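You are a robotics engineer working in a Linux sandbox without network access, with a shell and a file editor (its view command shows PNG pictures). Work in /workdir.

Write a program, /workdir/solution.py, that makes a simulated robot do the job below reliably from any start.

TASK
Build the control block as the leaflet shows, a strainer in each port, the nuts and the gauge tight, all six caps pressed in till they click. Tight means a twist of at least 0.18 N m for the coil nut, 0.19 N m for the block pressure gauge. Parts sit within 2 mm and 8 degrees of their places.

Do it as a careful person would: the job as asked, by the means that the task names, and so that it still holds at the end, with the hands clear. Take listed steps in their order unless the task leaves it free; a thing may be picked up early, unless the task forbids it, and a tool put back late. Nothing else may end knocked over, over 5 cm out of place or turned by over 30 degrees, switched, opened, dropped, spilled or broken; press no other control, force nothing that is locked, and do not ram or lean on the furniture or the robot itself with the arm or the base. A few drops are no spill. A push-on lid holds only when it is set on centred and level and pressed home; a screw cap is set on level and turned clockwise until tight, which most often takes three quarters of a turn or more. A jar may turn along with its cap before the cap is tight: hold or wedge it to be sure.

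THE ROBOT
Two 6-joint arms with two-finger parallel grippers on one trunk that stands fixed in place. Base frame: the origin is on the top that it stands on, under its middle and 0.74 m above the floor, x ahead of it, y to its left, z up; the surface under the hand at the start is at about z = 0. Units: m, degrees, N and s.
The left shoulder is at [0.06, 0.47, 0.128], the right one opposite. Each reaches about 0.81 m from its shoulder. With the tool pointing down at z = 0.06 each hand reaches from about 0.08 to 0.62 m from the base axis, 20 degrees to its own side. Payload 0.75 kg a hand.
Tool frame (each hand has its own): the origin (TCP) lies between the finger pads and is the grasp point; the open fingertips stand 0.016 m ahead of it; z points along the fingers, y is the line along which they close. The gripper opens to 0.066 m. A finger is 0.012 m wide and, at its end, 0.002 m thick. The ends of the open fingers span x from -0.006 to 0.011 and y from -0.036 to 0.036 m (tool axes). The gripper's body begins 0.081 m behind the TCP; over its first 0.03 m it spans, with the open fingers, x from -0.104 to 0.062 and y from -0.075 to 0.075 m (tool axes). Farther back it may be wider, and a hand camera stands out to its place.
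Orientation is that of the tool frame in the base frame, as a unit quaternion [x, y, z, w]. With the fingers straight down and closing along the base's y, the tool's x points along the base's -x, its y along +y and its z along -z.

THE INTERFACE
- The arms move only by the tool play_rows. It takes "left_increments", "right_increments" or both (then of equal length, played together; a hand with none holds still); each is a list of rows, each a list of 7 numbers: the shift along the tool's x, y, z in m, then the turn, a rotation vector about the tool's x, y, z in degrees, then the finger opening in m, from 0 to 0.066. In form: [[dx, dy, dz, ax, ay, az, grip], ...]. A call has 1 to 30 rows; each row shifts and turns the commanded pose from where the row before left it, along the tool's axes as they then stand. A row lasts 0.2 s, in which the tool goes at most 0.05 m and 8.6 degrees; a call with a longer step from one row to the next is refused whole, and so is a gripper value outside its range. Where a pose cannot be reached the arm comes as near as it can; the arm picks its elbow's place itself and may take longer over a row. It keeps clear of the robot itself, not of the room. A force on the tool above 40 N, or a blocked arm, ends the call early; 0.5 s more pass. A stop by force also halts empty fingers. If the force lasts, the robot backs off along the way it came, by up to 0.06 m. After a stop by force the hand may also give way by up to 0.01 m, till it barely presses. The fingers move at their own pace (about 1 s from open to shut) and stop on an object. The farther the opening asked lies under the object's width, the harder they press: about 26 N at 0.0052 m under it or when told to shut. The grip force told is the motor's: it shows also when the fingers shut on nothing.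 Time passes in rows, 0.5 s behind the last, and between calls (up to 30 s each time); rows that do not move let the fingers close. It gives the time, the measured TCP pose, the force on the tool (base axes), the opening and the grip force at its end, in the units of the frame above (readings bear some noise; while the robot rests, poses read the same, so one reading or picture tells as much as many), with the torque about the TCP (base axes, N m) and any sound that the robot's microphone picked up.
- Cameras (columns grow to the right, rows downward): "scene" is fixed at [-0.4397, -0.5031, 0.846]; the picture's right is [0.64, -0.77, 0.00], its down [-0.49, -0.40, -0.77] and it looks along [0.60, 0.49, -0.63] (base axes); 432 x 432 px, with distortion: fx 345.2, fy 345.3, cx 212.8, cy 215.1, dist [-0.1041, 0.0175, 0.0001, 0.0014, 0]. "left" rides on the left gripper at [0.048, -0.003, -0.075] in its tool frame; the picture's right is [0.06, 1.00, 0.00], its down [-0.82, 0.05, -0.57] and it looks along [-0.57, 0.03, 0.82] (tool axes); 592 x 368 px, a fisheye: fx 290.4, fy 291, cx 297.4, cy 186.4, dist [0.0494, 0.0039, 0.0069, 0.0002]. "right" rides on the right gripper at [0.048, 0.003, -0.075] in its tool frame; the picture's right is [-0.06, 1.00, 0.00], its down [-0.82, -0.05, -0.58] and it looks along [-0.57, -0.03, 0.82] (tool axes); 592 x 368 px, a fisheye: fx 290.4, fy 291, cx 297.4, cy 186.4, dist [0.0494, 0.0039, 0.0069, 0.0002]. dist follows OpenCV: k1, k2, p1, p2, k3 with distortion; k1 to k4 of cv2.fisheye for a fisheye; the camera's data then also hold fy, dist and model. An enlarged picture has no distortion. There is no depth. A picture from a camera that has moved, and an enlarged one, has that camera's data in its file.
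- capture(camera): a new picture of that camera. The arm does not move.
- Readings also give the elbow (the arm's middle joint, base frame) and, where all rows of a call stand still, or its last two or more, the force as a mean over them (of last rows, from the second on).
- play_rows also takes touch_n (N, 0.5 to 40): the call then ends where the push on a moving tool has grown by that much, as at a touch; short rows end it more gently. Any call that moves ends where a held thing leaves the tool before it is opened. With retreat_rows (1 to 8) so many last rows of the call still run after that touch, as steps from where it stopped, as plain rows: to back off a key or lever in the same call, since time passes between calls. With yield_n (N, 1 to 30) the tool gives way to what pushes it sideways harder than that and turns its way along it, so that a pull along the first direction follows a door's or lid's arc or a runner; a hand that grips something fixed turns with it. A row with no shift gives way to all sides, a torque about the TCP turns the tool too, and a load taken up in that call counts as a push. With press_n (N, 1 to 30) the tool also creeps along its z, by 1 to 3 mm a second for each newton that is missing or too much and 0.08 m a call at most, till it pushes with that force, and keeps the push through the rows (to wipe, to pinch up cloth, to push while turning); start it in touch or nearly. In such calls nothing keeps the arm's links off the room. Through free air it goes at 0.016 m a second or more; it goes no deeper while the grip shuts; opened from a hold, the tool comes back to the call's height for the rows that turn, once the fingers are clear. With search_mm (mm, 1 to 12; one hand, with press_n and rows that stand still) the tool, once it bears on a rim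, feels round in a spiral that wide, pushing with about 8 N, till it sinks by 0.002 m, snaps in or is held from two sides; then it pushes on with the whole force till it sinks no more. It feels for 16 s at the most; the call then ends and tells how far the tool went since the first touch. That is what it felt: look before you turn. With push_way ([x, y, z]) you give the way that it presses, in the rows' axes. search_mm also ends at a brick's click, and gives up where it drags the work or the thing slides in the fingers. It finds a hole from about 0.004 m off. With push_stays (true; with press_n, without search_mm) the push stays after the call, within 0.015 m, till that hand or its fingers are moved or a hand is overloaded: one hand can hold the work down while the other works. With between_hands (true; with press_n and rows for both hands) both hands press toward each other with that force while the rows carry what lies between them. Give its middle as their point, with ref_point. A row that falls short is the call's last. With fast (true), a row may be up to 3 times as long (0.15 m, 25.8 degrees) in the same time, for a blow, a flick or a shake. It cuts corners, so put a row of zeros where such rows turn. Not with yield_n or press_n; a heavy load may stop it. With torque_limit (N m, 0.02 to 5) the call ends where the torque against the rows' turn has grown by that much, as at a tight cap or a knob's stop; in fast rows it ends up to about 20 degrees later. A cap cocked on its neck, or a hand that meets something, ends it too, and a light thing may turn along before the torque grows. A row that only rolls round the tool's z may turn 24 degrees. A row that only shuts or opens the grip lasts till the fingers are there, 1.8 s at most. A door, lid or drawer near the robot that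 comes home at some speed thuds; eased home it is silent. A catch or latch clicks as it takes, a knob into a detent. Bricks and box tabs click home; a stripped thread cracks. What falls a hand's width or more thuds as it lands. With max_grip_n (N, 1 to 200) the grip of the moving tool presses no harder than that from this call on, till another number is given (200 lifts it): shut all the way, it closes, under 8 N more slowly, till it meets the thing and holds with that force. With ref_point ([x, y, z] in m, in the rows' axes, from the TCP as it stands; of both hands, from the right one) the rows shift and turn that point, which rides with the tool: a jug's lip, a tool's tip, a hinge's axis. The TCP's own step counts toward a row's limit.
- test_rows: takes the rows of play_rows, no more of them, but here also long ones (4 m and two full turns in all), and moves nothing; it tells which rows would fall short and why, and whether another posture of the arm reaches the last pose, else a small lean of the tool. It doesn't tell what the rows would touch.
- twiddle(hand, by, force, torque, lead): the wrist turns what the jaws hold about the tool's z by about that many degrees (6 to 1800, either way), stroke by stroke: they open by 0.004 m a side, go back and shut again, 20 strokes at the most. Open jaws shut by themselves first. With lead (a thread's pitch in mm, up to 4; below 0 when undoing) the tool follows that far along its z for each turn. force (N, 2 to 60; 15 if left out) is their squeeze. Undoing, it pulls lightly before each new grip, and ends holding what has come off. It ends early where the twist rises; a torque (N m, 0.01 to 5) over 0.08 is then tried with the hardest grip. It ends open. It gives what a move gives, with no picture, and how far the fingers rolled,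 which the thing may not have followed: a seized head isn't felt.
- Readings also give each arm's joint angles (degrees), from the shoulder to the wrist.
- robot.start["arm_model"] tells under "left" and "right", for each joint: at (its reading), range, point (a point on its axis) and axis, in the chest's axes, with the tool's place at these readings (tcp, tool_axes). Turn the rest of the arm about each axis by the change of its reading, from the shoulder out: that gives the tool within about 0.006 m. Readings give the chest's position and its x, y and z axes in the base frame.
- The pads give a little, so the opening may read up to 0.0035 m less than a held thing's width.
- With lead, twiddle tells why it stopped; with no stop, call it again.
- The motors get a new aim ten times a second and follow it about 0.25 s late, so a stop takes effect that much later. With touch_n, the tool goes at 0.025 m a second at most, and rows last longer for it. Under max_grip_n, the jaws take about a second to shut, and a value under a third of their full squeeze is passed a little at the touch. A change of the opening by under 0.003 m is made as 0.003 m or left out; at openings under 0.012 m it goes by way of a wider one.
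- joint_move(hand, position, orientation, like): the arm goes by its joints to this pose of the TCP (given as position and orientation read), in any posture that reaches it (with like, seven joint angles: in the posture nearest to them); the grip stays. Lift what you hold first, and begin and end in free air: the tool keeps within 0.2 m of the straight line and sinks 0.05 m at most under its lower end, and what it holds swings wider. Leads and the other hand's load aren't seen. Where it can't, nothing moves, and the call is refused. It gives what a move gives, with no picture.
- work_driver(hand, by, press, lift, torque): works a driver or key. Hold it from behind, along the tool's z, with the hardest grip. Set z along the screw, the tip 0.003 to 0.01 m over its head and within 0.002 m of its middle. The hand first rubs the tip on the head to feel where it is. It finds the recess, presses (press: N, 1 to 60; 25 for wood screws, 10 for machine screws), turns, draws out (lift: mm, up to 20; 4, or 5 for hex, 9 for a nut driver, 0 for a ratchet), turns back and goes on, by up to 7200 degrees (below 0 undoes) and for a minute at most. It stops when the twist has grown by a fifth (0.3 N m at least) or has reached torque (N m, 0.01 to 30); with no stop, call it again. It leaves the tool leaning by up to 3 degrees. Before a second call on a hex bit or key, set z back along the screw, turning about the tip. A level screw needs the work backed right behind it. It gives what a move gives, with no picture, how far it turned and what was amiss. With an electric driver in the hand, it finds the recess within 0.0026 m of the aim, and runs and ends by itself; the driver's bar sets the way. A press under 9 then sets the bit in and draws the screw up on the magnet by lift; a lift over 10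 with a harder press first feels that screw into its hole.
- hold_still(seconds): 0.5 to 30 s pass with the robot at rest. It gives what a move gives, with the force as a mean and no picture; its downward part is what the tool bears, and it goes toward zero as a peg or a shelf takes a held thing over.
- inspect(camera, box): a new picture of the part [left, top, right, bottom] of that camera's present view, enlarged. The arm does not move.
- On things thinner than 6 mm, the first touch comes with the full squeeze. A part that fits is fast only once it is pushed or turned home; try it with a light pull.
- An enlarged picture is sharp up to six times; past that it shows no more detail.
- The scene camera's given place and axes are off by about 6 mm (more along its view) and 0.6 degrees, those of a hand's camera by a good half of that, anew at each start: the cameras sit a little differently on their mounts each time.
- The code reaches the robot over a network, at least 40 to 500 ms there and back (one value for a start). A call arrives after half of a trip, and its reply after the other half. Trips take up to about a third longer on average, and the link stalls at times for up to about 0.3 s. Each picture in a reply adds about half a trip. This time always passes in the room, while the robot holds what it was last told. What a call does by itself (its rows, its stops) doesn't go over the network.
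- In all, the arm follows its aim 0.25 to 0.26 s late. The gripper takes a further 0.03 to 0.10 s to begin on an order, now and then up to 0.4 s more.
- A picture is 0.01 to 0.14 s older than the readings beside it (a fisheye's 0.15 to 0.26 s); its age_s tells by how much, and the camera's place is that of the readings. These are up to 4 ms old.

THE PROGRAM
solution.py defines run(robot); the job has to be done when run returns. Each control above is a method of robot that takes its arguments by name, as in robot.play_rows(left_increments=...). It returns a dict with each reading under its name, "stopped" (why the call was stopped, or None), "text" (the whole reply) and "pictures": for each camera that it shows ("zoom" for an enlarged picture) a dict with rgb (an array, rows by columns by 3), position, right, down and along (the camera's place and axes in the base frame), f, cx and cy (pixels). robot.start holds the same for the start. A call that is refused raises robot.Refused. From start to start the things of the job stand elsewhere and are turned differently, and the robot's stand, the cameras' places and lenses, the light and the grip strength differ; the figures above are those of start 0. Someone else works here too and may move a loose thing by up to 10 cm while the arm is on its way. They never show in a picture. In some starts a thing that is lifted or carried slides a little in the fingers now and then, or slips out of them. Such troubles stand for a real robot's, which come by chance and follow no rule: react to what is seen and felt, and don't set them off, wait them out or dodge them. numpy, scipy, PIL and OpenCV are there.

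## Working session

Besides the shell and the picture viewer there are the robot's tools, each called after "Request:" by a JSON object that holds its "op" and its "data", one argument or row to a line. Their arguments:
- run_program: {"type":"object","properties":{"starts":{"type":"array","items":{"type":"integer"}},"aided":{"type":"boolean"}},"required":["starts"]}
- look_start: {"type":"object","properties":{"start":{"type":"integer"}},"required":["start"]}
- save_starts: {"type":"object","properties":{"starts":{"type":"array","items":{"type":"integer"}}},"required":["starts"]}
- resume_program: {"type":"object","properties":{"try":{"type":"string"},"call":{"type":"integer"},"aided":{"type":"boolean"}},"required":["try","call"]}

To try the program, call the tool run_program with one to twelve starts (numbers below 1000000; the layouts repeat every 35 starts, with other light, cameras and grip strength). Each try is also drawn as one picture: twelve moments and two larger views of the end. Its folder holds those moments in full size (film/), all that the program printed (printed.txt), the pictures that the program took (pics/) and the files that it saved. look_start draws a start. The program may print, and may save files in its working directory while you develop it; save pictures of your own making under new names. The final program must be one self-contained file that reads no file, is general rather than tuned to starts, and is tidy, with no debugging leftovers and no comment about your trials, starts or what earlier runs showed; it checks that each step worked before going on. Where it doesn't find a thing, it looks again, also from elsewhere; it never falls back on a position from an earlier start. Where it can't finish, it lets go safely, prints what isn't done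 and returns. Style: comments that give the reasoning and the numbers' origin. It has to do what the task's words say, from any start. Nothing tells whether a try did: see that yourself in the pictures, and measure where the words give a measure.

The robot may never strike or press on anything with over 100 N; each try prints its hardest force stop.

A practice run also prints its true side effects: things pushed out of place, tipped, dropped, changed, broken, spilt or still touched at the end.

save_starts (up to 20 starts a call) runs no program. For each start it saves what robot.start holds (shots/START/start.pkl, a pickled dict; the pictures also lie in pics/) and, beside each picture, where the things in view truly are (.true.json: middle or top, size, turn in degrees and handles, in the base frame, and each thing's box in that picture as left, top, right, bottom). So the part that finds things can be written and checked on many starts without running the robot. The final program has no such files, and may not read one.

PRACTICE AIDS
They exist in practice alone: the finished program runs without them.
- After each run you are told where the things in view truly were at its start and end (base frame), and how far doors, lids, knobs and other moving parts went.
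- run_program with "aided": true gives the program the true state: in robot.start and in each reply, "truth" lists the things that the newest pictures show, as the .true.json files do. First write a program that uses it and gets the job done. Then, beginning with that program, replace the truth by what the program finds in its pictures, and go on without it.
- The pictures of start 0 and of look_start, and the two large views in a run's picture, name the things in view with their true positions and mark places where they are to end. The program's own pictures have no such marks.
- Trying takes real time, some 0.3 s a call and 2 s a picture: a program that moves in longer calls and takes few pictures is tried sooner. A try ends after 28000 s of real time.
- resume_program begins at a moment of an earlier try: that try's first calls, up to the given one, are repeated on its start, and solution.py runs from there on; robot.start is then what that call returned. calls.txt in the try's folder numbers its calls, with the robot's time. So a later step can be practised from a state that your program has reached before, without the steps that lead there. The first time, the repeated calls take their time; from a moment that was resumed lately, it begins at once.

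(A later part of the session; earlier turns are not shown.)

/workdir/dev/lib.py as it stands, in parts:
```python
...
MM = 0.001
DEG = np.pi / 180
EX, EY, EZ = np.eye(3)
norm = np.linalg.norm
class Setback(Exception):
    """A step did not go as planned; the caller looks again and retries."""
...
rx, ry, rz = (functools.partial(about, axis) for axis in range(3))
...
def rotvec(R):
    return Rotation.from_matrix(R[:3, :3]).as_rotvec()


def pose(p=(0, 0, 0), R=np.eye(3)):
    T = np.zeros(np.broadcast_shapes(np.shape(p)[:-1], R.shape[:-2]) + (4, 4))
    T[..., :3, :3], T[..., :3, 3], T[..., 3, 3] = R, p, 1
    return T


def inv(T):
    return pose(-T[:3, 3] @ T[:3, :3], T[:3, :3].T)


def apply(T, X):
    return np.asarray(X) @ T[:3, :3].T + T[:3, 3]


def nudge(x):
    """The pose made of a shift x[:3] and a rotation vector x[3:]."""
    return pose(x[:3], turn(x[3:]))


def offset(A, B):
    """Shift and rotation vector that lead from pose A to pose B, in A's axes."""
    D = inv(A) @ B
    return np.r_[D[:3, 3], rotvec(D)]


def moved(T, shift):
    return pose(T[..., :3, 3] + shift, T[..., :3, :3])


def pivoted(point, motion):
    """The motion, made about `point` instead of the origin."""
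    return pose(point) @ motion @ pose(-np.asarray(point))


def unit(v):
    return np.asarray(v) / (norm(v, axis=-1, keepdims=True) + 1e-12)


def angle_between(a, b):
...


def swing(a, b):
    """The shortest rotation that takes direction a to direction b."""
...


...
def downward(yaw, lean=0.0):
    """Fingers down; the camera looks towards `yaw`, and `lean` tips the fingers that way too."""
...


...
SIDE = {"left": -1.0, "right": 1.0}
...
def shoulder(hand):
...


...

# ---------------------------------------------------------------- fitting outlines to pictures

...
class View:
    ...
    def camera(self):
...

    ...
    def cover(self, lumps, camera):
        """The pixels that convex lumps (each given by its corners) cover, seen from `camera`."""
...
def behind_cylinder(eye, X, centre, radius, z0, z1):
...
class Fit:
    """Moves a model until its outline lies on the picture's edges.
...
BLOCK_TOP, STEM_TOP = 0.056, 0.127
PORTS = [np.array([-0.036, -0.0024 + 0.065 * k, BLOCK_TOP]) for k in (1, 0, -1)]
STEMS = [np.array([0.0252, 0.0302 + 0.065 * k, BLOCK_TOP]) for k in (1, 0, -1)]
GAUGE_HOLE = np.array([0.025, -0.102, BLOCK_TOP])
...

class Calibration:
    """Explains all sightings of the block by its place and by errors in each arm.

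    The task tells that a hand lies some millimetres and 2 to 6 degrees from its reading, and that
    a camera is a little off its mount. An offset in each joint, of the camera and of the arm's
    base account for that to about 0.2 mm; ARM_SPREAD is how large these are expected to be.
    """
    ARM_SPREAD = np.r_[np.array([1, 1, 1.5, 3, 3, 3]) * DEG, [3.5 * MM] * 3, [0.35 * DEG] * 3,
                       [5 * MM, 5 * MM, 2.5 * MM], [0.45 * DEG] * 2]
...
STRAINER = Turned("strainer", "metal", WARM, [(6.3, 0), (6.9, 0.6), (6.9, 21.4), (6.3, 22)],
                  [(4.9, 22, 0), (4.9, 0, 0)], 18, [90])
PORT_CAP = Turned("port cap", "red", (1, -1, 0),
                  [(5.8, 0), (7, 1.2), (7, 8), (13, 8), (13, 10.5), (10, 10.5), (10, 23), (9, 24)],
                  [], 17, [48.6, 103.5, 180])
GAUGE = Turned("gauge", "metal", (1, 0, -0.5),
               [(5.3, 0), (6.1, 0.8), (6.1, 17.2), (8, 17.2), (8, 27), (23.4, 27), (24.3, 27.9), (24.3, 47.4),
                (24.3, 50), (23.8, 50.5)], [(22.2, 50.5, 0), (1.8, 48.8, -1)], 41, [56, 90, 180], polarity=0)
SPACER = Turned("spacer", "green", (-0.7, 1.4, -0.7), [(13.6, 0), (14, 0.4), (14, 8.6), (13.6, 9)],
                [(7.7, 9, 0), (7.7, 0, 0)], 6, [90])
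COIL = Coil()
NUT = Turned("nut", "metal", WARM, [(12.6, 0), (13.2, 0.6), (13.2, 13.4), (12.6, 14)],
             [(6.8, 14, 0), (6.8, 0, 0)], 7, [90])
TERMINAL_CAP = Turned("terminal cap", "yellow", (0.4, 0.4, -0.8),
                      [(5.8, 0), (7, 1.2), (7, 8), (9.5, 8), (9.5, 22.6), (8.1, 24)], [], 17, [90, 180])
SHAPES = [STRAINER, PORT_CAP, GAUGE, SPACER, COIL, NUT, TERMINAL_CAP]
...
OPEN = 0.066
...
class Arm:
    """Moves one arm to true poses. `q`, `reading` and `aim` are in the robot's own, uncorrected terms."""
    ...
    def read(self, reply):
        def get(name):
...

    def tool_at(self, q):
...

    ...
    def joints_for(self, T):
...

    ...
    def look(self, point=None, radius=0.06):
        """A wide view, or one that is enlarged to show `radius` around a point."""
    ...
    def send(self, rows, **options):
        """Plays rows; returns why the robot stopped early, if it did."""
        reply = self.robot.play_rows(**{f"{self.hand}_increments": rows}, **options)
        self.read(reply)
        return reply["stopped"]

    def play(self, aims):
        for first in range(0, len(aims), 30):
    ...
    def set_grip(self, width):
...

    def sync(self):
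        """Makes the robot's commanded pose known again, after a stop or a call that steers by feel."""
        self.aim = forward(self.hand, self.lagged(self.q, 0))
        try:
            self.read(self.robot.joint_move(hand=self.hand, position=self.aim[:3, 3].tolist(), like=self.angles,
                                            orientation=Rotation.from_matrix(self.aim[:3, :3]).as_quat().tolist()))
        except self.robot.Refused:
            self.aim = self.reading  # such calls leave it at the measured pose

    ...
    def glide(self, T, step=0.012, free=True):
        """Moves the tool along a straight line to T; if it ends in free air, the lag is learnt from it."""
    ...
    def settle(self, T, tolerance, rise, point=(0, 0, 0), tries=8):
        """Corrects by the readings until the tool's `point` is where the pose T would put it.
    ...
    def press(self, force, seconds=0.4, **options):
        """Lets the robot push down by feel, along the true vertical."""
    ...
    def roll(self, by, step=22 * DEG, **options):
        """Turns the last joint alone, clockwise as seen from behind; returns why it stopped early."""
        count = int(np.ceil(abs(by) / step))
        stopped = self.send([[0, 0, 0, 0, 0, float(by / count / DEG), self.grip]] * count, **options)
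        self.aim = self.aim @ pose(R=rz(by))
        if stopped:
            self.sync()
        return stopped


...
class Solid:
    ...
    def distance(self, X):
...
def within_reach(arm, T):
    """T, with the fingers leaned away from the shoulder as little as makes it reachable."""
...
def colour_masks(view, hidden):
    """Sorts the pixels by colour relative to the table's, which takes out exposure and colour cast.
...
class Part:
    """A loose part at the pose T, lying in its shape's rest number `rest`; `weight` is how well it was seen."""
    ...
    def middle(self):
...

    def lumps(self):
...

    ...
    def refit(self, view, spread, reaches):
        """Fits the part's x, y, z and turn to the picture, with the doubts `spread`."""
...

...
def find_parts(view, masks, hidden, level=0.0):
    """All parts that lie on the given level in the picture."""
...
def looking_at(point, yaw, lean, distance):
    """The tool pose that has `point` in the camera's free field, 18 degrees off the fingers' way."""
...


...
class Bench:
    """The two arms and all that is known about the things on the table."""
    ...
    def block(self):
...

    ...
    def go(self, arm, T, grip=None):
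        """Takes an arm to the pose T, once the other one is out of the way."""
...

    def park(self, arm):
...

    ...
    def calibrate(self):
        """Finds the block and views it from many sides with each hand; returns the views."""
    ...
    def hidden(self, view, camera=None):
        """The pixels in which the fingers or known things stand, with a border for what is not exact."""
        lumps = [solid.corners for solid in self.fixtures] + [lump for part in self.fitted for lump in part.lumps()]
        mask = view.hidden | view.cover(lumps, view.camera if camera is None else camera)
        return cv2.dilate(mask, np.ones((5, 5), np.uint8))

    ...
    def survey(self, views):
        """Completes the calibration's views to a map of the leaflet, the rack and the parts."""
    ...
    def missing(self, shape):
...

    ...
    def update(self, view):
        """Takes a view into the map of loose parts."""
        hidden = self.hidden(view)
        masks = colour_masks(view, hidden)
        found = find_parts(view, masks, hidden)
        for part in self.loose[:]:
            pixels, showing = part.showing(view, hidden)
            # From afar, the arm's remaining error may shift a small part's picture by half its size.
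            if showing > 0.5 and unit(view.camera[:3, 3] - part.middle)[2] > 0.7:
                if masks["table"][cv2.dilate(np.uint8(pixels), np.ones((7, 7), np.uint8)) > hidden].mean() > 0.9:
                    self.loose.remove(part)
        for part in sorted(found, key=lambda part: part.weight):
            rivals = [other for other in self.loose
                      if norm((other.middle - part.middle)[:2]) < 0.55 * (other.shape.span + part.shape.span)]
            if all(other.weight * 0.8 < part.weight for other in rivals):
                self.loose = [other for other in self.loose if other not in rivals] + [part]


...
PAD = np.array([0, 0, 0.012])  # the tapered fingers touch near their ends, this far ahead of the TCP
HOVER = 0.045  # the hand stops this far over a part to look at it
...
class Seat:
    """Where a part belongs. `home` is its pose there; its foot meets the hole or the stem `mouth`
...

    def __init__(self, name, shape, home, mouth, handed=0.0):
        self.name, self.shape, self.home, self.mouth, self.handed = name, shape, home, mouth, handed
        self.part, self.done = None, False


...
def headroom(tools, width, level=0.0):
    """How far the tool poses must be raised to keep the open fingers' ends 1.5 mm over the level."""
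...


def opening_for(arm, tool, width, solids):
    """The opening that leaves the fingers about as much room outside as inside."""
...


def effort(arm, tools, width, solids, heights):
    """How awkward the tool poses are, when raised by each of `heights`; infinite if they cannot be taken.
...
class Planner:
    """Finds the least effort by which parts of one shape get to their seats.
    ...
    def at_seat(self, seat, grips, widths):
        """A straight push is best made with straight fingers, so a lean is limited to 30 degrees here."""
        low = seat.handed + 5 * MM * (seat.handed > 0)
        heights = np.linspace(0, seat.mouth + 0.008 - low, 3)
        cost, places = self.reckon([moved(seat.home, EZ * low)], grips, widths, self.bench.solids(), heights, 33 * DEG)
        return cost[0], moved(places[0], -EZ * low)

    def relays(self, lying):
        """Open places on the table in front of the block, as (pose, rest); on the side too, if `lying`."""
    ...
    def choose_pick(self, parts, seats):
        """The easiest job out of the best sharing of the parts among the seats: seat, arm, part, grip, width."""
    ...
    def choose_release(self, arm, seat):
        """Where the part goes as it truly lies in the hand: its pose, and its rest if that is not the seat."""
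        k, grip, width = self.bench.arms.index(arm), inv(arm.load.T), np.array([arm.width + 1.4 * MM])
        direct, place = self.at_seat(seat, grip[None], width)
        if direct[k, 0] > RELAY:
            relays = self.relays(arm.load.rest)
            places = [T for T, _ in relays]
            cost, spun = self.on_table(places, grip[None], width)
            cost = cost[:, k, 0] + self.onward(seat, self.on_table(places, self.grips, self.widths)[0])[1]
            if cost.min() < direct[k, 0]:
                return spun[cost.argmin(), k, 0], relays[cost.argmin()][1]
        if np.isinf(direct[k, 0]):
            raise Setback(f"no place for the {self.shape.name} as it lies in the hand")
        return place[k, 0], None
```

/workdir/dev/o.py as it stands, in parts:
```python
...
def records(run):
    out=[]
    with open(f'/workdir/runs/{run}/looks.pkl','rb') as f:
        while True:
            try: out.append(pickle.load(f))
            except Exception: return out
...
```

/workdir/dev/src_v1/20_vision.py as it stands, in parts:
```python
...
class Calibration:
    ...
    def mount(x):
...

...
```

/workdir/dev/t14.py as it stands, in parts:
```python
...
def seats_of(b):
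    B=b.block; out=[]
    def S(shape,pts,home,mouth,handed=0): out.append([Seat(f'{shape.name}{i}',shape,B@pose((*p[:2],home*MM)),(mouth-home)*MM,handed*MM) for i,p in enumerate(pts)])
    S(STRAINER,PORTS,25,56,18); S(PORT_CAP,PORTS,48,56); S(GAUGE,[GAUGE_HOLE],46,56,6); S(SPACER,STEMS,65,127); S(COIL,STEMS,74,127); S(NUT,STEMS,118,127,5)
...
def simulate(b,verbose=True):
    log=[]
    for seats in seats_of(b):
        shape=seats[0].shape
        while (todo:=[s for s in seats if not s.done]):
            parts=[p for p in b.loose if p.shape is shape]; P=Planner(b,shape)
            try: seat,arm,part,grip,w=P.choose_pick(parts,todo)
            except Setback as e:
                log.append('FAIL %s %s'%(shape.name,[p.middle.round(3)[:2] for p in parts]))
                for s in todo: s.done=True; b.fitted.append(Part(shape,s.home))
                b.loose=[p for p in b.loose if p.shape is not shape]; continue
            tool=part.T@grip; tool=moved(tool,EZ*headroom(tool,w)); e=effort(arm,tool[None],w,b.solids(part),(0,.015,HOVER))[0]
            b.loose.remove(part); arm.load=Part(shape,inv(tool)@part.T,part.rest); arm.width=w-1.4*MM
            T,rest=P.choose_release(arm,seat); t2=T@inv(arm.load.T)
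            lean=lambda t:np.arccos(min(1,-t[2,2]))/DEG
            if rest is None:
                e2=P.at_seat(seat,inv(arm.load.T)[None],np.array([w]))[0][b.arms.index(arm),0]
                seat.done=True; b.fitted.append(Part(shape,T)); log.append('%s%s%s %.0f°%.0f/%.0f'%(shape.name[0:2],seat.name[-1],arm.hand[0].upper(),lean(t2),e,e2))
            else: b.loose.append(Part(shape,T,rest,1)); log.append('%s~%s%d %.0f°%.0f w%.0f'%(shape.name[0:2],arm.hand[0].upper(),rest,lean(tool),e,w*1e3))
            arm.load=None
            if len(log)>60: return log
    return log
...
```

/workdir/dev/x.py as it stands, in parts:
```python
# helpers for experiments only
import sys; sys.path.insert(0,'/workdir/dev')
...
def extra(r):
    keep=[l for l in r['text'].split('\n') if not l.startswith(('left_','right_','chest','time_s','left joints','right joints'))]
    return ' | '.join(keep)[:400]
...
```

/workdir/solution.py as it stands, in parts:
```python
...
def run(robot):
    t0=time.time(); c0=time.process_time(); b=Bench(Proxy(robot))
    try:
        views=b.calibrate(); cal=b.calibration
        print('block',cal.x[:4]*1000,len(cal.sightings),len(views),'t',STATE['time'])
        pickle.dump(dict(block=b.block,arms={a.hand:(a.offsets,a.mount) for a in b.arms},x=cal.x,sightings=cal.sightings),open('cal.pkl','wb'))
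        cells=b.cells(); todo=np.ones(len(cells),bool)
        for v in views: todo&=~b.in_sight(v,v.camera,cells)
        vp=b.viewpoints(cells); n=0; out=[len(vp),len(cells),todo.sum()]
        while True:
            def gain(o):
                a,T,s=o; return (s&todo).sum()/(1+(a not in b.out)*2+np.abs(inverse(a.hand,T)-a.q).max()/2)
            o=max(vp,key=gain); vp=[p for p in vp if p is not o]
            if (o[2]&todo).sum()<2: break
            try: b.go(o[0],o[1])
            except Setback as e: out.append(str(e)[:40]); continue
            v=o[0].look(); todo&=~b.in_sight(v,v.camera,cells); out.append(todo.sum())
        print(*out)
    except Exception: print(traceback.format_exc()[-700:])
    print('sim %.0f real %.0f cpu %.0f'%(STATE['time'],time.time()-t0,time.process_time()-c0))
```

```bash
cd /workdir && cat > dev/src/80_skills.py <<'E'
# ---------------------------------------------------------------- handling parts

def examine(arm):
    """Measures how the part truly lies in the fingers: it shifts when they shut, and may slide later."""
    load, best = arm.load, None
    view = arm.look(apply(arm.tool @ load.T, load.shape.middle), load.shape.span + 0.016)
    seen_from = inv(view.in_tool)
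    for x, z, tilt in sorted(itertools.product((0, -4, 4), (0, 4, -4), (0, -12, 12)), key=np.count_nonzero):
        guess = pivoted(PAD, pose((x * MM, 0, z * MM), ry(tilt * DEG))) @ load.T
        fit = load.shape.fit(view, lambda d: seen_from @ pivoted(PAD, nudge(d)) @ guess,
                             (2 * MM, MM, 2 * MM, 0.015, 0.06, 0.02), (24, 14, 8, 4, 3))
        if best is None or fit.score > best.score + 0.03:
            best = fit
        if best.share > 0.65:
            break
    note('exam', best, offset(pose(PAD), view.in_tool @ best.T @ inv(load.T) @ pose(PAD)), 'n%d' % np.count_nonzero((x, z, tilt)), view=view, fit=(load.shape, best.T))  #D
    if best.share < 0.3:
        raise Setback(f"the {load.shape.name} cannot be made out in the hand")
    load.T = view.in_tool @ best.T


def pick(bench, arm, part, grip, width):
    """Looks at the part from close by, takes it by the grip and lifts it."""
    def grasp():
        tool = part.T @ grip
        return moved(tool, EZ * headroom(tool, width, apply(part.T, part.shape.corners)[:, 2].min()))

    bench.go(arm, moved(grasp(), EZ * HOVER), opening_for(arm, grasp(), width, bench.solids(part)))
    part = bench.confirm(arm.look(part.middle), part)
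    tool, solids = grasp(), bench.solids(part)
    if np.isinf(effort(arm, tool[None], width, solids, (0, 0.015))):
        raise Setback(f"no room for the hand at the {part.shape.name}")
    arm.grip = min(opening_for(arm, tool, width, solids), OPEN)
    # The last correction is made while the fingers' ends are still over the part.
    over = apply(part.T, part.shape.corners)[:, 2].max() - apply(tool, PAD)[2] + 0.01
    arm.settle(moved(arm.tool, (tool - arm.tool)[:3, 3] * (1, 1, 0)), 2.5 * MM, 6 * MM, tries=2)
    arm.glide(moved(tool, EZ * over))
    m0 = arm.settle(moved(tool, EZ * over), MM, 3 * MM, PAD)
    arm.glide(moved(tool, EZ * MM))
    m1 = arm.settle(tool, MM, 1.2 * MM, PAD, tries=3)
    slack = apply(inv(arm.tool), part.middle) - apply(inv(grip), part.shape.middle)
    part.weight = 0  # whatever happens now, the next look knows better
    arm.set_grip(0)
    note('grasp', m0, m1, 'w%.1f/%.1f' % (arm.width * 1e3, width * 1e3))  #D
    if not -3.6 * MM < arm.width - width < 1.5 * MM:  # the pads give by up to 3.5 mm
        raise Setback(f"the fingers did not shut on the {part.shape.name} as they should")
    bench.loose.remove(part)
    arm.load = Part(part.shape, moved(inv(grip), slack * (1, 0, 1)), part.rest)
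    arm.rise(HOVER)
    examine(arm)


def bring(bench, arm, place, height):
    """Carries the part to `height` over the pose `place`, and measures it there once more."""
    planned = arm.load.T
    bench.go(arm, within_reach(arm, moved(place, EZ * height) @ inv(planned)))
    examine(arm)
    slid = offset(inv(planned), inv(arm.load.T))
    if norm(slid[:3]) > 4 * MM or norm(slid[3:]) > 6 * DEG:
        raise Setback(f"the {arm.load.shape.name} has slid in the fingers")


def lower(arm, place, gap, tolerance):
    """Sets the part's foot `gap` over the pose `place`."""
    tool = moved(place, EZ * gap) @ inv(arm.load.T)
    arm.glide(tool)
    miss = arm.settle(tool, tolerance, 2 * MM, arm.load.T[:3, 3])
    note('lower', miss, '%.1f°' % (norm(offset(arm.tool, tool)[3:]) / DEG))  #D
    if norm(miss[:2]) > 3 * MM:
        raise Setback("the hand does not get to its place")


def let_go(bench, arm):
    arm.set_grip(opening_for(arm, arm.tool, arm.width + MM, bench.solids()))
    arm.load = None


def set_down(bench, arm, place, rest):
    """Rests the part on the table, to be taken anew."""
    shape = arm.load.shape
    bring(bench, arm, place, HOVER)
    bench.update(arm.look(place[:3, 3]))
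    if min(solid.distance(apply(place, shape.middle)) for solid in bench.solids()) < shape.span + 0.005:
        raise Setback("something lies where the part was to be set down")
    lower(arm, place, 4 * MM, 2 * MM)
    arm.press(2)
    rested = arm.tool @ arm.load.T
    note('rested', offset(place, rested))  #D
    let_go(bench, arm)
    bench.loose.append(Part(shape, moved(place, (rested - place)[:3, 3] * (1, 1, 0)), rest))
    arm.rise(HOVER)


def height_in_seat(bench, view, seat, heights):
    """How far over its home the part is seen on the seat's axis, trying from each of `heights`; or None."""
    shape, eye = seat.shape, apply(inv(seat.home), view.camera[:3, 3])
    view.hidden |= view.cover([lump for other in bench.fitted if other is not seat.part and other.T[2, 3] > seat.home[2, 3]
                               for lump in other.lumps()], view.camera)
    seen_from, best = inv(view.camera) @ seat.home, None
    for height in heights:
        def outline(from_part):
            columns = shape.outline(from_part)
            X = columns[0] + EZ * height
            if seat.on_stem:
                hidden = behind_cylinder(eye, X + unit(eye - X) * MM, (0, 0), 0.0068, -1, seat.mouth)
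            else:
                way = (seat.mouth - MM - X[:, 2:]) / (eye[2] - X[:, 2:])
                hidden = (way[:, 0] > 0) & (norm((X + way * (eye - X))[:, :2], axis=1) > 0.0066)
            return [column[~hidden] for column in columns]

        fit = Fit(view, outline, lambda x: seen_from @ pose(x[:3] + EZ * height, rz(x[3])),
                  (0.7 * MM, 0.7 * MM, 2 * MM, 0.08), (20, 12, 7, 4, 3), slack=1.5)
        if best is None or fit.score > best.score + 0.03:
            best = fit
    found = view.camera @ best.T
    note('seat', best, offset(seat.home, found), view=view, fit=(shape, best.T))  #D
    return found if best.share > 0.45 and best.count >= 8 else None


def insert(bench, arm, seat, place):
    """Puts the part into its hole or over its stem, as far as the fingers can take it, and lets go."""
    mouth = moved(place, EZ * seat.mouth)
    bring(bench, arm, mouth, 0.02)
    lower(arm, mouth, 5 * MM, 0.5 * MM)
    arm.sounds.clear()
    for force, search in ((8, 3), (12, 4)) + ((26, 0),) * seat.snaps:
        stopped = arm.press(force, **{"search_mm": search} if search else {})
        over = (arm.tool @ arm.load.T - seat.home)[:3, 3]
        note('press', force, over, '%.1f°' % (angle_between((arm.tool @ arm.load.T)[:3, 2], EZ) / DEG), arm.sounds, said())  #D
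        entered = over[2] < seat.handed + min((seat.mouth - seat.handed) * 0.6, 4 * MM) and norm(over[:2]) < 3.5 * MM
        if arm.heard("snap") if seat.snaps else entered:
            break
    if not arm.holding():
        raise Setback(f"the {seat.shape.name} has left the fingers")
    if not entered:
        raise Setback(f"the {seat.shape.name} does not go into its place")
    seat.clicked = arm.heard("snap")
    let_go(bench, arm)
    arm.rise(0.035)
    return arm.look(seat.home[:3, 3] + EZ * seat.shape.middle[2], seat.shape.span + 0.02)


def upright_arm(bench, point, width, solids):
    """The arm that best points straight down at `point`, whichever way its fingers stand; and that pose."""
    tools = pose(point + PAD, downward(np.arange(12) * 30 * DEG))
    costs = [effort(arm, tools, width, solids, (0, 0.004)) + 0.3 * (arm not in bench.out) for arm in bench.arms]
    k, n = np.unravel_index(np.argmin(costs), np.shape(costs))
    if np.isinf(costs[k][n]):
        raise Setback("neither arm can point straight down there")
    return bench.arms[k], tools[n]


def push_home(bench, seat):
    """Presses a cap with the shut fingers' ends, which cannot slide as a grip does."""
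    top = seat.part.T[:3, 3] + EZ * (seat.shape.height + 8 * MM)
    arm, tool = upright_arm(bench, top, 0, bench.solids(seat.part))
    bench.go(arm, within_reach(arm, moved(tool, EZ * 0.02)), 0)
    arm.glide(tool)
    arm.settle(tool, MM, 2 * MM, PAD)
    arm.sounds.clear()
    for force in (15, 30):
        if not arm.heard("snap"):
            arm.press(force, 1.0)
            note('push', force, apply(arm.tool, PAD) - seat.home[:3, 3], arm.sounds, said())  #D
    seat.clicked = arm.heard("snap")
    arm.rise(0.03)


STROKE = 165 * DEG  # the last joint turns 175 degrees either way


def tighten(bench, seat):
    """Screws a nut or the gauge home, stroke by stroke, by the last joint alone; returns the arm."""
    _, width, point, _ = seat.shape.holds[0]
    arm, tool = upright_arm(bench, apply(seat.home, point + EZ * 3 * MM), width, bench.solids(seat.part))
    opening = width + 0.009

    def take_hold(roll):
        """Grips anew at this angle of the last joint; returns the twist that its own friction shows."""
        arm.roll(roll - 6 * DEG - arm.q[5])
        miss = arm.settle(arm.tool_at(np.r_[arm.joints_for(tool)[:5], arm.q[5]]), 0.6 * MM, MM, PAD, tries=5)
        if norm(miss) > 3 * MM:
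            raise Setback("the hand does not get to its place")
        arm.roll(6 * DEG)
        idle = arm.twist
        arm.set_grip(0)
        note('hold', miss, 'idle%.2f w%.1f' % (idle, arm.width * 1e3))  #D
        if abs(arm.width - width) > 4 * MM:
            raise Setback(f"the fingers did not shut on the {seat.shape.name} as they should")
        return idle

    def nipped_up():
        """Turns on in steps of 2 degrees, till the twist is half as much again as is asked for.

        A weak grip slips before that, and walks off the part if it slips for long; then five steps
        beyond the mark will do.
        """
        idle, beyond = take_hold(-60 * DEG), 0
        seen = []  #D
        for _ in range(20):
            arm.roll(2 * DEG)
            twist = arm.twist - idle
            seen.append(round(float(twist), 2))  #D
            beyond += twist > 1.15 * seat.twist
            if beyond >= 5 or beyond >= 2 and twist > 1.6 * seat.twist:
                note('nip', seen, arm.sounds)  #D
                return True
        note('nip', seen, arm.sounds)  #D
        return False

    bench.go(arm, within_reach(arm, moved(tool, EZ * 0.025)), opening)
    arm.glide(tool)
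    # The stop on torque comes about 0.3 s late; the big gauge, on which no grip slips, is turned slower.
    step = (11 if seat.shape is NUT else 5.5) * DEG
    for _ in range(14):
        take_hold(-STROKE)
        stopped = None
        while not stopped and arm.q[5] < STROKE - 8 * DEG:
            stopped = arm.roll(min(STROKE - arm.q[5], 29.9 * step), step, torque_limit=0.1)
        note('stroke', '%.0f° %.2f' % (arm.q[5] / DEG, arm.twist), apply(arm.tool, PAD) - apply(tool, PAD), said())  #D
        arm.set_grip(opening)
        tight = stopped and nipped_up()
        if stopped:
            arm.set_grip(opening)
        if tight:
            arm.rise(0.03)
            return arm
    raise Setback(f"the {seat.shape.name} turns without getting tight")
E
cat > dev/src/90_run.py <<'E'
# ---------------------------------------------------------------- the job

class Job:
    """Works through the leaflet's steps: strainers, port caps, gauge, spacers, coils, nuts, terminal caps."""
    PATIENCE = 10  # setbacks in a row after which a step is given up

    def __init__(self, robot):
        self.bench, self.seats, self.seat, self.lost_at = Bench(robot), {}, None, None

    def lay_out(self):
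        """The seats' heights (mm over the table) were found by letting each part down onto the block."""
        for shape, places, home, mouth, handed in (
                (STRAINER, PORTS, 25, 56, 43), (PORT_CAP, PORTS, 48, 56, 48), (GAUGE, [GAUGE_HOLE], 44, 56, 52),
                (SPACER, STEMS, 65, 127, 65), (COIL, STEMS, 74, 127, 74), (NUT, STEMS, 118, 127, 123),
                (TERMINAL_CAP, STEMS + COIL.SOCKET, 94, 102, 94)):
            self.seats[shape] = [Seat(shape, self.bench.block @ pose((*place[:2], home * MM)),
                                      (mouth - home) * MM, (handed - home) * MM) for place in places]

    def work(self):
        if not self.seats:
            self.bench.survey(self.bench.calibrate())
            self.lay_out()
        for shape, seats in self.seats.items():
            setbacks = 0
            while not all(seat.done for seat in seats):
                left = sum(not seat.done for seat in seats)
                checkpoint(self)  #D
                try:
                    self.advance(seats, Planner(self.bench, shape, whim=0.7 * setbacks))
                except Setback as setback:
                    print(f"{shape.name}: {setback}")
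                    setbacks += 1
                    self.recover()
                    if setbacks > self.PATIENCE:
                        raise
                if sum(not seat.done for seat in seats) < left:
                    setbacks = 0

    def advance(self, seats, planner):
        """Takes the next step towards filling these seats."""
        bench, shape = self.bench, planner.shape
        for seat in seats:
            if seat.part and not seat.done:
                return self.finish(seat)
        arm = next((arm for arm in bench.arms if arm.load), None)
        if arm is None:
            if bench.missing(shape) > 0 and self.find(seats):
                return
            parts = [part for part in bench.loose if part.shape is shape]
            if not parts:
                raise Setback("none is to be seen")
            self.seat, arm, *grasp = planner.choose_pick(parts, [seat for seat in seats if not seat.part])
            note('\nPICK', shape.name, seats.index(self.seat), arm.hand, grasp[0].middle[:2], 'rest%d lean%.0f' % (grasp[0].rest, angle_between((grasp[0].T @ grasp[1])[:3, 2], -EZ) / DEG))  #D
            pick(bench, arm, *grasp)
        place, rest = planner.choose_release(arm, self.seat)
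        note('\nTO', 'seat' if rest is None else 'rest%d' % rest, place[:2, 3], 'lean%.0f' % (angle_between((place @ inv(arm.load.T))[:3, 2], -EZ) / DEG))  #D
        if rest is not None:
            return set_down(bench, arm, place, rest)
        self.lost_at = self.seat.home[:3, 3]
        if not self.occupied(self.seat, insert(bench, arm, self.seat, place)):
            raise Setback("it is not seen in its place")

    def view_of(self, seat):
        """A picture of the seat from close by, taken from the robot's side."""
        bench, point = self.bench, seat.home[:3, 3] + EZ * min(seat.shape.high[2], 0.03)
        arm = min(bench.arms, key=lambda arm: norm(point - shoulder(arm.hand)) - 0.08 * (arm in bench.out))
        bench.go(arm, within_reach(arm, looking_at(point, SIDE[arm.hand] * 35 * DEG, 0, 0.17)), 0.05)
        return arm.look(point, seat.shape.span + 0.02)

    def occupied(self, seat, view):
        """Whether the picture shows a part in the seat; the map follows what it shows."""
        T = height_in_seat(self.bench, view, seat, sorted({0, seat.handed, min(seat.mouth, seat.handed + 5 * MM)}))
        if seat.part:
            self.bench.fitted.remove(seat.part)
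        seat.part = None if T is None else Part(seat.shape, T)
        if seat.part:
            self.bench.fitted.append(seat.part)
        return T is not None

    def finish(self, seat):
        """Tightens or presses what needs it, and counts the seat as done if the part is seen at home."""
        note('\nFINISH', seat.shape.name)  #D
        if seat.twist:
            tighten(self.bench, seat)
        elif seat.snaps and not seat.clicked:
            push_home(self.bench, seat)
        elif (seat.part.T - seat.home)[2, 3] < 2 * MM:
            seat.done = True
            return
        if not self.occupied(seat, self.view_of(seat)) or (seat.part.T - seat.home)[2, 3] > 2 * MM:
            raise Setback("it is not seen at home")
        if seat.snaps and not seat.clicked:
            raise Setback("no click was heard")
        if seat.shape is NUT:
            self.aim_at_socket(self.seats[NUT].index(seat))
        seat.done = True

    def aim_at_socket(self, n):
        """The nut may have taken its coil along as far as the rail allows, and the socket with it."""
        coil, cap = self.seats[COIL][n], self.seats[TERMINAL_CAP][n]
        T = height_in_seat(self.bench, self.view_of(coil), coil, [0])
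        if T is None:
            raise Setback("the coil under the nut cannot be made out")
        coil.part.T = T
        cap.home[:2, 3] = apply(T, COIL.SOCKET)[:2]

    def find(self, seats):
        """Looks for a part that is unaccounted for; returns whether it turned out to be in a seat."""
        for seat in seats:
            if not seat.part and self.lost_at is not None and norm((seat.home[:3, 3] - self.lost_at)[:2]) < 0.03:
                if self.occupied(seat, self.view_of(seat)):
                    return True
        self.bench.search([seats[0].shape], self.lost_at)
        return False

    def recover(self):
        """After a setback: notes a lost load, frees the fingers and draws the hand straight up."""
        for arm in self.bench.out:
            try:
                if arm.load and not arm.holding():
                    self.lost_at, arm.load = arm.tool[:3, 3], None
                if not arm.load and arm.grip == 0:
                    arm.set_grip(arm.width + 0.008)
                tips = apply(arm.tool @ arm.load.T, arm.load.shape.corners) if arm.load else apply(arm.tool, [PAD])
                over_block = (np.abs(apply(inv(self.bench.block), arm.tool[:3, 3]))[:2] < (0.09, 0.17)).all()
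                rise = (STEM_TOP + 0.015 if over_block else 0.05) - tips[:, 2].min()
                if rise > 0:
                    arm.rise(rise)
            except Setback as setback:
                print(f"while backing off: {setback}")

    def leave(self):
        for arm in list(self.bench.out):
            self.bench.park(arm)


def run(robot):
    job = Job(robot)
    try:
        job.work()
    except Setback as setback:
        print(f"giving up: {setback}")
    job.leave()
E
python3 - <<'E'
def sub(f,a,b):
    s=open(f).read(); assert s.count(a)==1,(f,a,s.count(a)); open(f,'w').write(s.replace(a,b))
f='dev/src/70_plan.py'
sub(f,'''    def __init__(self, name, shape, home, mouth, handed=0.0):
        self.name, self.shape, self.home, self.mouth, self.handed = name, shape, home, mouth, handed
        self.part, self.done = None, False
''','''    def __init__(self, shape, home, mouth, handed):
        self.shape, self.home, self.mouth, self.handed = shape, home, mouth, handed
        self.on_stem, self.snaps = shape in (SPACER, COIL, NUT), shape in (PORT_CAP, TERMINAL_CAP)
        self.twist = {NUT: 0.18, GAUGE: 0.19}.get(shape)  # N m that the task calls tight
        self.part, self.clicked, self.done = None, False, False
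''')
sub(f,"relays = self.relays(arm.load.rest)","relays = self.relays(arm.load.rest or self.whim)")
sub(f,"low = seat.handed + 5 * MM * (seat.handed > 0)","low = seat.handed + 5 * MM * (seat.shape is STRAINER)  # the fingers' ends stop on the block there")
sub('dev/t14.py',"Seat(f'{shape.name}{i}',shape,","Seat(shape,")
sub('dev/t14.py',"seat.name[-1]","seats.index(seat)")
f='dev/src/30_arm.py'
sub(f,'''        reply = self.robot.play_rows(**{f"{self.hand}_increments": rows}, **options)
''','''        try:
            reply = self.robot.play_rows(**{f"{self.hand}_increments": rows}, **options)
        except self.robot.Refused as refusal:
            return f"refused: {refusal}"
''')
sub(f,'''    def sync(self):''','''    def holding(self):
        """Whether there is still something between the fingers."""
        self.send([[0.0] * 7])
        return self.width > 0.005

    def heard(self, sound):
        return any(sound in line for line in self.sounds)

    def sync(self):''')
sub(f,"count = int(np.ceil(abs(by) / step))","count = int(abs(by) / step) + 1")
f='dev/src/60_bench.py'
sub(f,'''        hidden = self.hidden(view)
        masks = colour_masks(view, hidden)
        found = find_parts(view, masks, hidden)
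''','''        hidden = self.hidden(view)
        masks = colour_masks(view, hidden)
        found = [part for part in find_parts(view, masks, hidden) if part.weight > 0.3]
''')
sub(f,'''        mask = view.hidden | view.cover(''','''        if view.arm.load:
            lumps += [apply(view.arm.tool, lump) for lump in view.arm.load.lumps()]
        mask = view.hidden | view.cover(''')
s=open(f).read()+'''        for shape in SHAPES:  # there are no spare parts, so the least well seen of too many is stale or false
            for _ in range(-self.missing(shape)):
                self.loose.remove(min((part for part in self.loose if part.shape is shape),
                                      key=lambda part: (part in found, part.weight)))

    def confirm(self, view, planned):
        """The part that a close view shows where `planned` was expected, measured finely."""
        planned.weight, shape = 0, planned.shape
        self.update(view)
        for part in self.loose:
            if part.shape is shape and part.rest == planned.rest and norm(part.middle - planned.middle) < 0.015:
                if shape.round:
                    part.T = pose(part.T[:3, 3], swing(planned.T[:3, 2], part.T[:3, 2]) @ planned.T[:3, :3])
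                if norm(rotvec(inv(planned.T) @ part.T)) > 15 * DEG:
                    break
                view.hidden = self.hidden(view)
                fit = part.refit(view, (3 * MM, 3 * MM, 2 * MM, 0.1), (24, 14, 8, 4, 3))
                note('confirm', fit, offset(pose(planned.middle), part.T @ inv(planned.T) @ pose(planned.middle)), 'new' * (part is not planned), view=view, fit=(shape, fit.T))  #D
                if fit.share > 0.5:
                    return part
                self.loose.remove(part)
                break
        raise Setback(f"the {shape.name} is not as it was seen before")
'''
open(f,'w').write(s)
E
cat > dev/build.py <<'E'
import glob,sys,re
src=sorted(glob.glob('/workdir/dev/src/*.py'))
txt='\n\n'.join(open(f).read().rstrip('\n')+'\n' for f in src)
open('/workdir/dev/lib.py','w').write(txt)
mode=sys.argv[1] if len(sys.argv)>1 else ''
if mode=='x':   # final: strip debug lines
    out=''.join(l for l in txt.splitlines(True) if not l.rstrip().endswith('#D'))
    out=re.sub(r'\b(m0|m1) = ','',out)
    open('/workdir/solution.py','w').write(out)
if mode=='d':   # dev: library + hooks in one file (frozen per run); optional resume checkpoint and extra code file
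    extra=open(sys.argv[3]).read() if len(sys.argv)>3 else ''
    open('/workdir/solution.py','w').write(txt+'\n\nRESUME=%r\n'%(sys.argv[2] if len(sys.argv)>2 else '')+open('/workdir/dev/hooks.py').read()+extra)
E
cat > dev/hooks.py <<'E'
# ---- development hooks
import pickle, time, os, sys, traceback, re, io
STATE=dict(calls=0,time=0,reply={},looks=0,ck=0)
LOG=open('log.txt','a',buffering=1)
class Proxy:
    def __init__(s,robot): s._r=robot; s.start=robot.start; s.Refused=robot.Refused
    def __getattr__(s,name):
        f=getattr(s._r,name)
        def call(**k):
            try: r=f(**k)
            except s.Refused as e: note('REFUSED',name,str(e)[:100]); raise
            STATE['calls']+=1; STATE['time']=r.get('time_s',STATE['time']); STATE['reply']=r
            if name=='play_rows':
                STATE['moved']=r; t=said()
                if ('stopped' in t or 'heard' in t or 'short' in t) and not ('press_n' in k or 'torque_limit' in k): note('!!',t)
            return r
        return call
def said():
    keep=[l for l in STATE['moved']['text'].split('\n') if not l.startswith(('left_','right_','chest','time_s','left joints','right joints','truth'))]
    t='|'.join(keep)
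    for a,b in (('; the commanded pose is now the measured one',''),('tool went since the first touch','went'),('it sank and bears again, or is held from two sides','sank'),('the torque grew by the amount asked','torque'),(' hand)',')')): t=t.replace(a,b)
    return t[:220]
def _fmt(a):
    if isinstance(a,Fit): return '%d/%.2f'%(a.count,a.share)
    if isinstance(a,np.ndarray) and a.ndim==1: return '['+' '.join('%.1f'%(x*1e3 if i<3 else x/DEG) for i,x in enumerate(a))+']'
    if isinstance(a,list) and not a: return ''
    return str(a)
def note(tag,*a,view=None,fit=None):
    if view is not None:
        with open('fits.pkl','ab') as f: pickle.dump((view.index,tag,fit[0].name,fit[1]),f)
    LOG.write('%s%4.0f %s%s %s\n'%('\n'*tag.count('\n'),STATE['time'],tag.strip(),'' if view is None else '#%d'%view.index,' '.join(_fmt(x) for x in a)))
_print=print
def print(*a):
    note('PRINT',*a); STATE['prints']=STATE.get('prints',0)+1
    if STATE['prints']<=4: _print('%.0f'%STATE['time'],str(*a)[:110])
_look=Arm.look
def _look2(self,*a,**k):
    v=_look(self,*a,**k); pic=STATE['reply']['pictures']['zoom']; v.index=STATE['looks']; STATE['looks']+=1
    ok,jpg=cv2.imencode('.jpg',pic['rgb'],[cv2.IMWRITE_JPEG_QUALITY,95,cv2.IMWRITE_JPEG_SAMPLING_FACTOR,cv2.IMWRITE_JPEG_SAMPLING_FACTOR_444])
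    rec=dict(pic={k:x for k,x in pic.items() if k!='rgb'},jpg=jpg,hand=self.hand,q=self.q.copy(),reading=self.reading,width=self.width,offsets=self.offsets.copy(),mount=self.mount.copy(),base=self.base.copy(),mount_doubt=self.mount_doubt,time=STATE['time'],by=sys._getframe(1).f_code.co_name,truth=STATE['reply'].get('truth'),load=self.load and (self.load.shape.name,self.load.T))
    with open('looks.pkl','ab') as f: pickle.dump(rec,f)
    return v
Arm.look=_look2
class _P(pickle.Pickler):
    def persistent_id(s,o):
        if isinstance(o,Shape): return 'S'+o.name
        if isinstance(o,Proxy): return 'R'
        if isinstance(o,type) and o.__name__ in ('Job','Bench','Arm','Calibration','Solid','Part','Seat','View'): return 'C'+o.__name__
        if isinstance(o,np.ndarray) and o.shape==(592,592,3): return 'N'
class _U(pickle.Unpickler):
    def persistent_load(s,p): return {'S':lambda:[x for x in SHAPES if x.name==p[1:]][0],'R':lambda:s.robot,'C':lambda:globals()[p[1:]],'N':lambda:None}[p[0]]()
def checkpoint(job):
    import gzip
    os.makedirs('ck',exist_ok=True)
    with gzip.open('ck/%d.pkl'%STATE['ck'],'wb',1) as f: _P(f,2).dump(job)
    LOG.write('     ck%d t=%.1f calls=%d\n'%(STATE['ck'],STATE['time'],STATE['calls'])); STATE['ck']+=1
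def restore(path,robot):
    import gzip
    u=_U(gzip.open(path)); u.robot=robot; return u.load()
def run(robot):
    t0=time.time(); c0=time.process_time(); robot=Proxy(robot); job=restore(RESUME,robot) if RESUME else Job(robot)
    try:
        try: globals().get('experiment',Job.work)(job)
        except Setback as e: print(f'giving up: {e}')
        checkpoint(job); job.leave()
    except Exception: note('CRASH',traceback.format_exc()); _print(traceback.format_exc()[-500:])
    _print('done',[sum(s.done for s in S) for S in job.seats.values()],'setbacks',STATE.get('prints',0),'sim %.0f real %.0f cpu %.0f'%(STATE['time'],time.time()-t0,time.process_time()-c0))
E
python3 dev/build.py d && python3 -c "
import os; os.chdir('/workdir/tmp'); exec(open('/workdir/solution.py').read())" && echo ok
```

```text
ok
```

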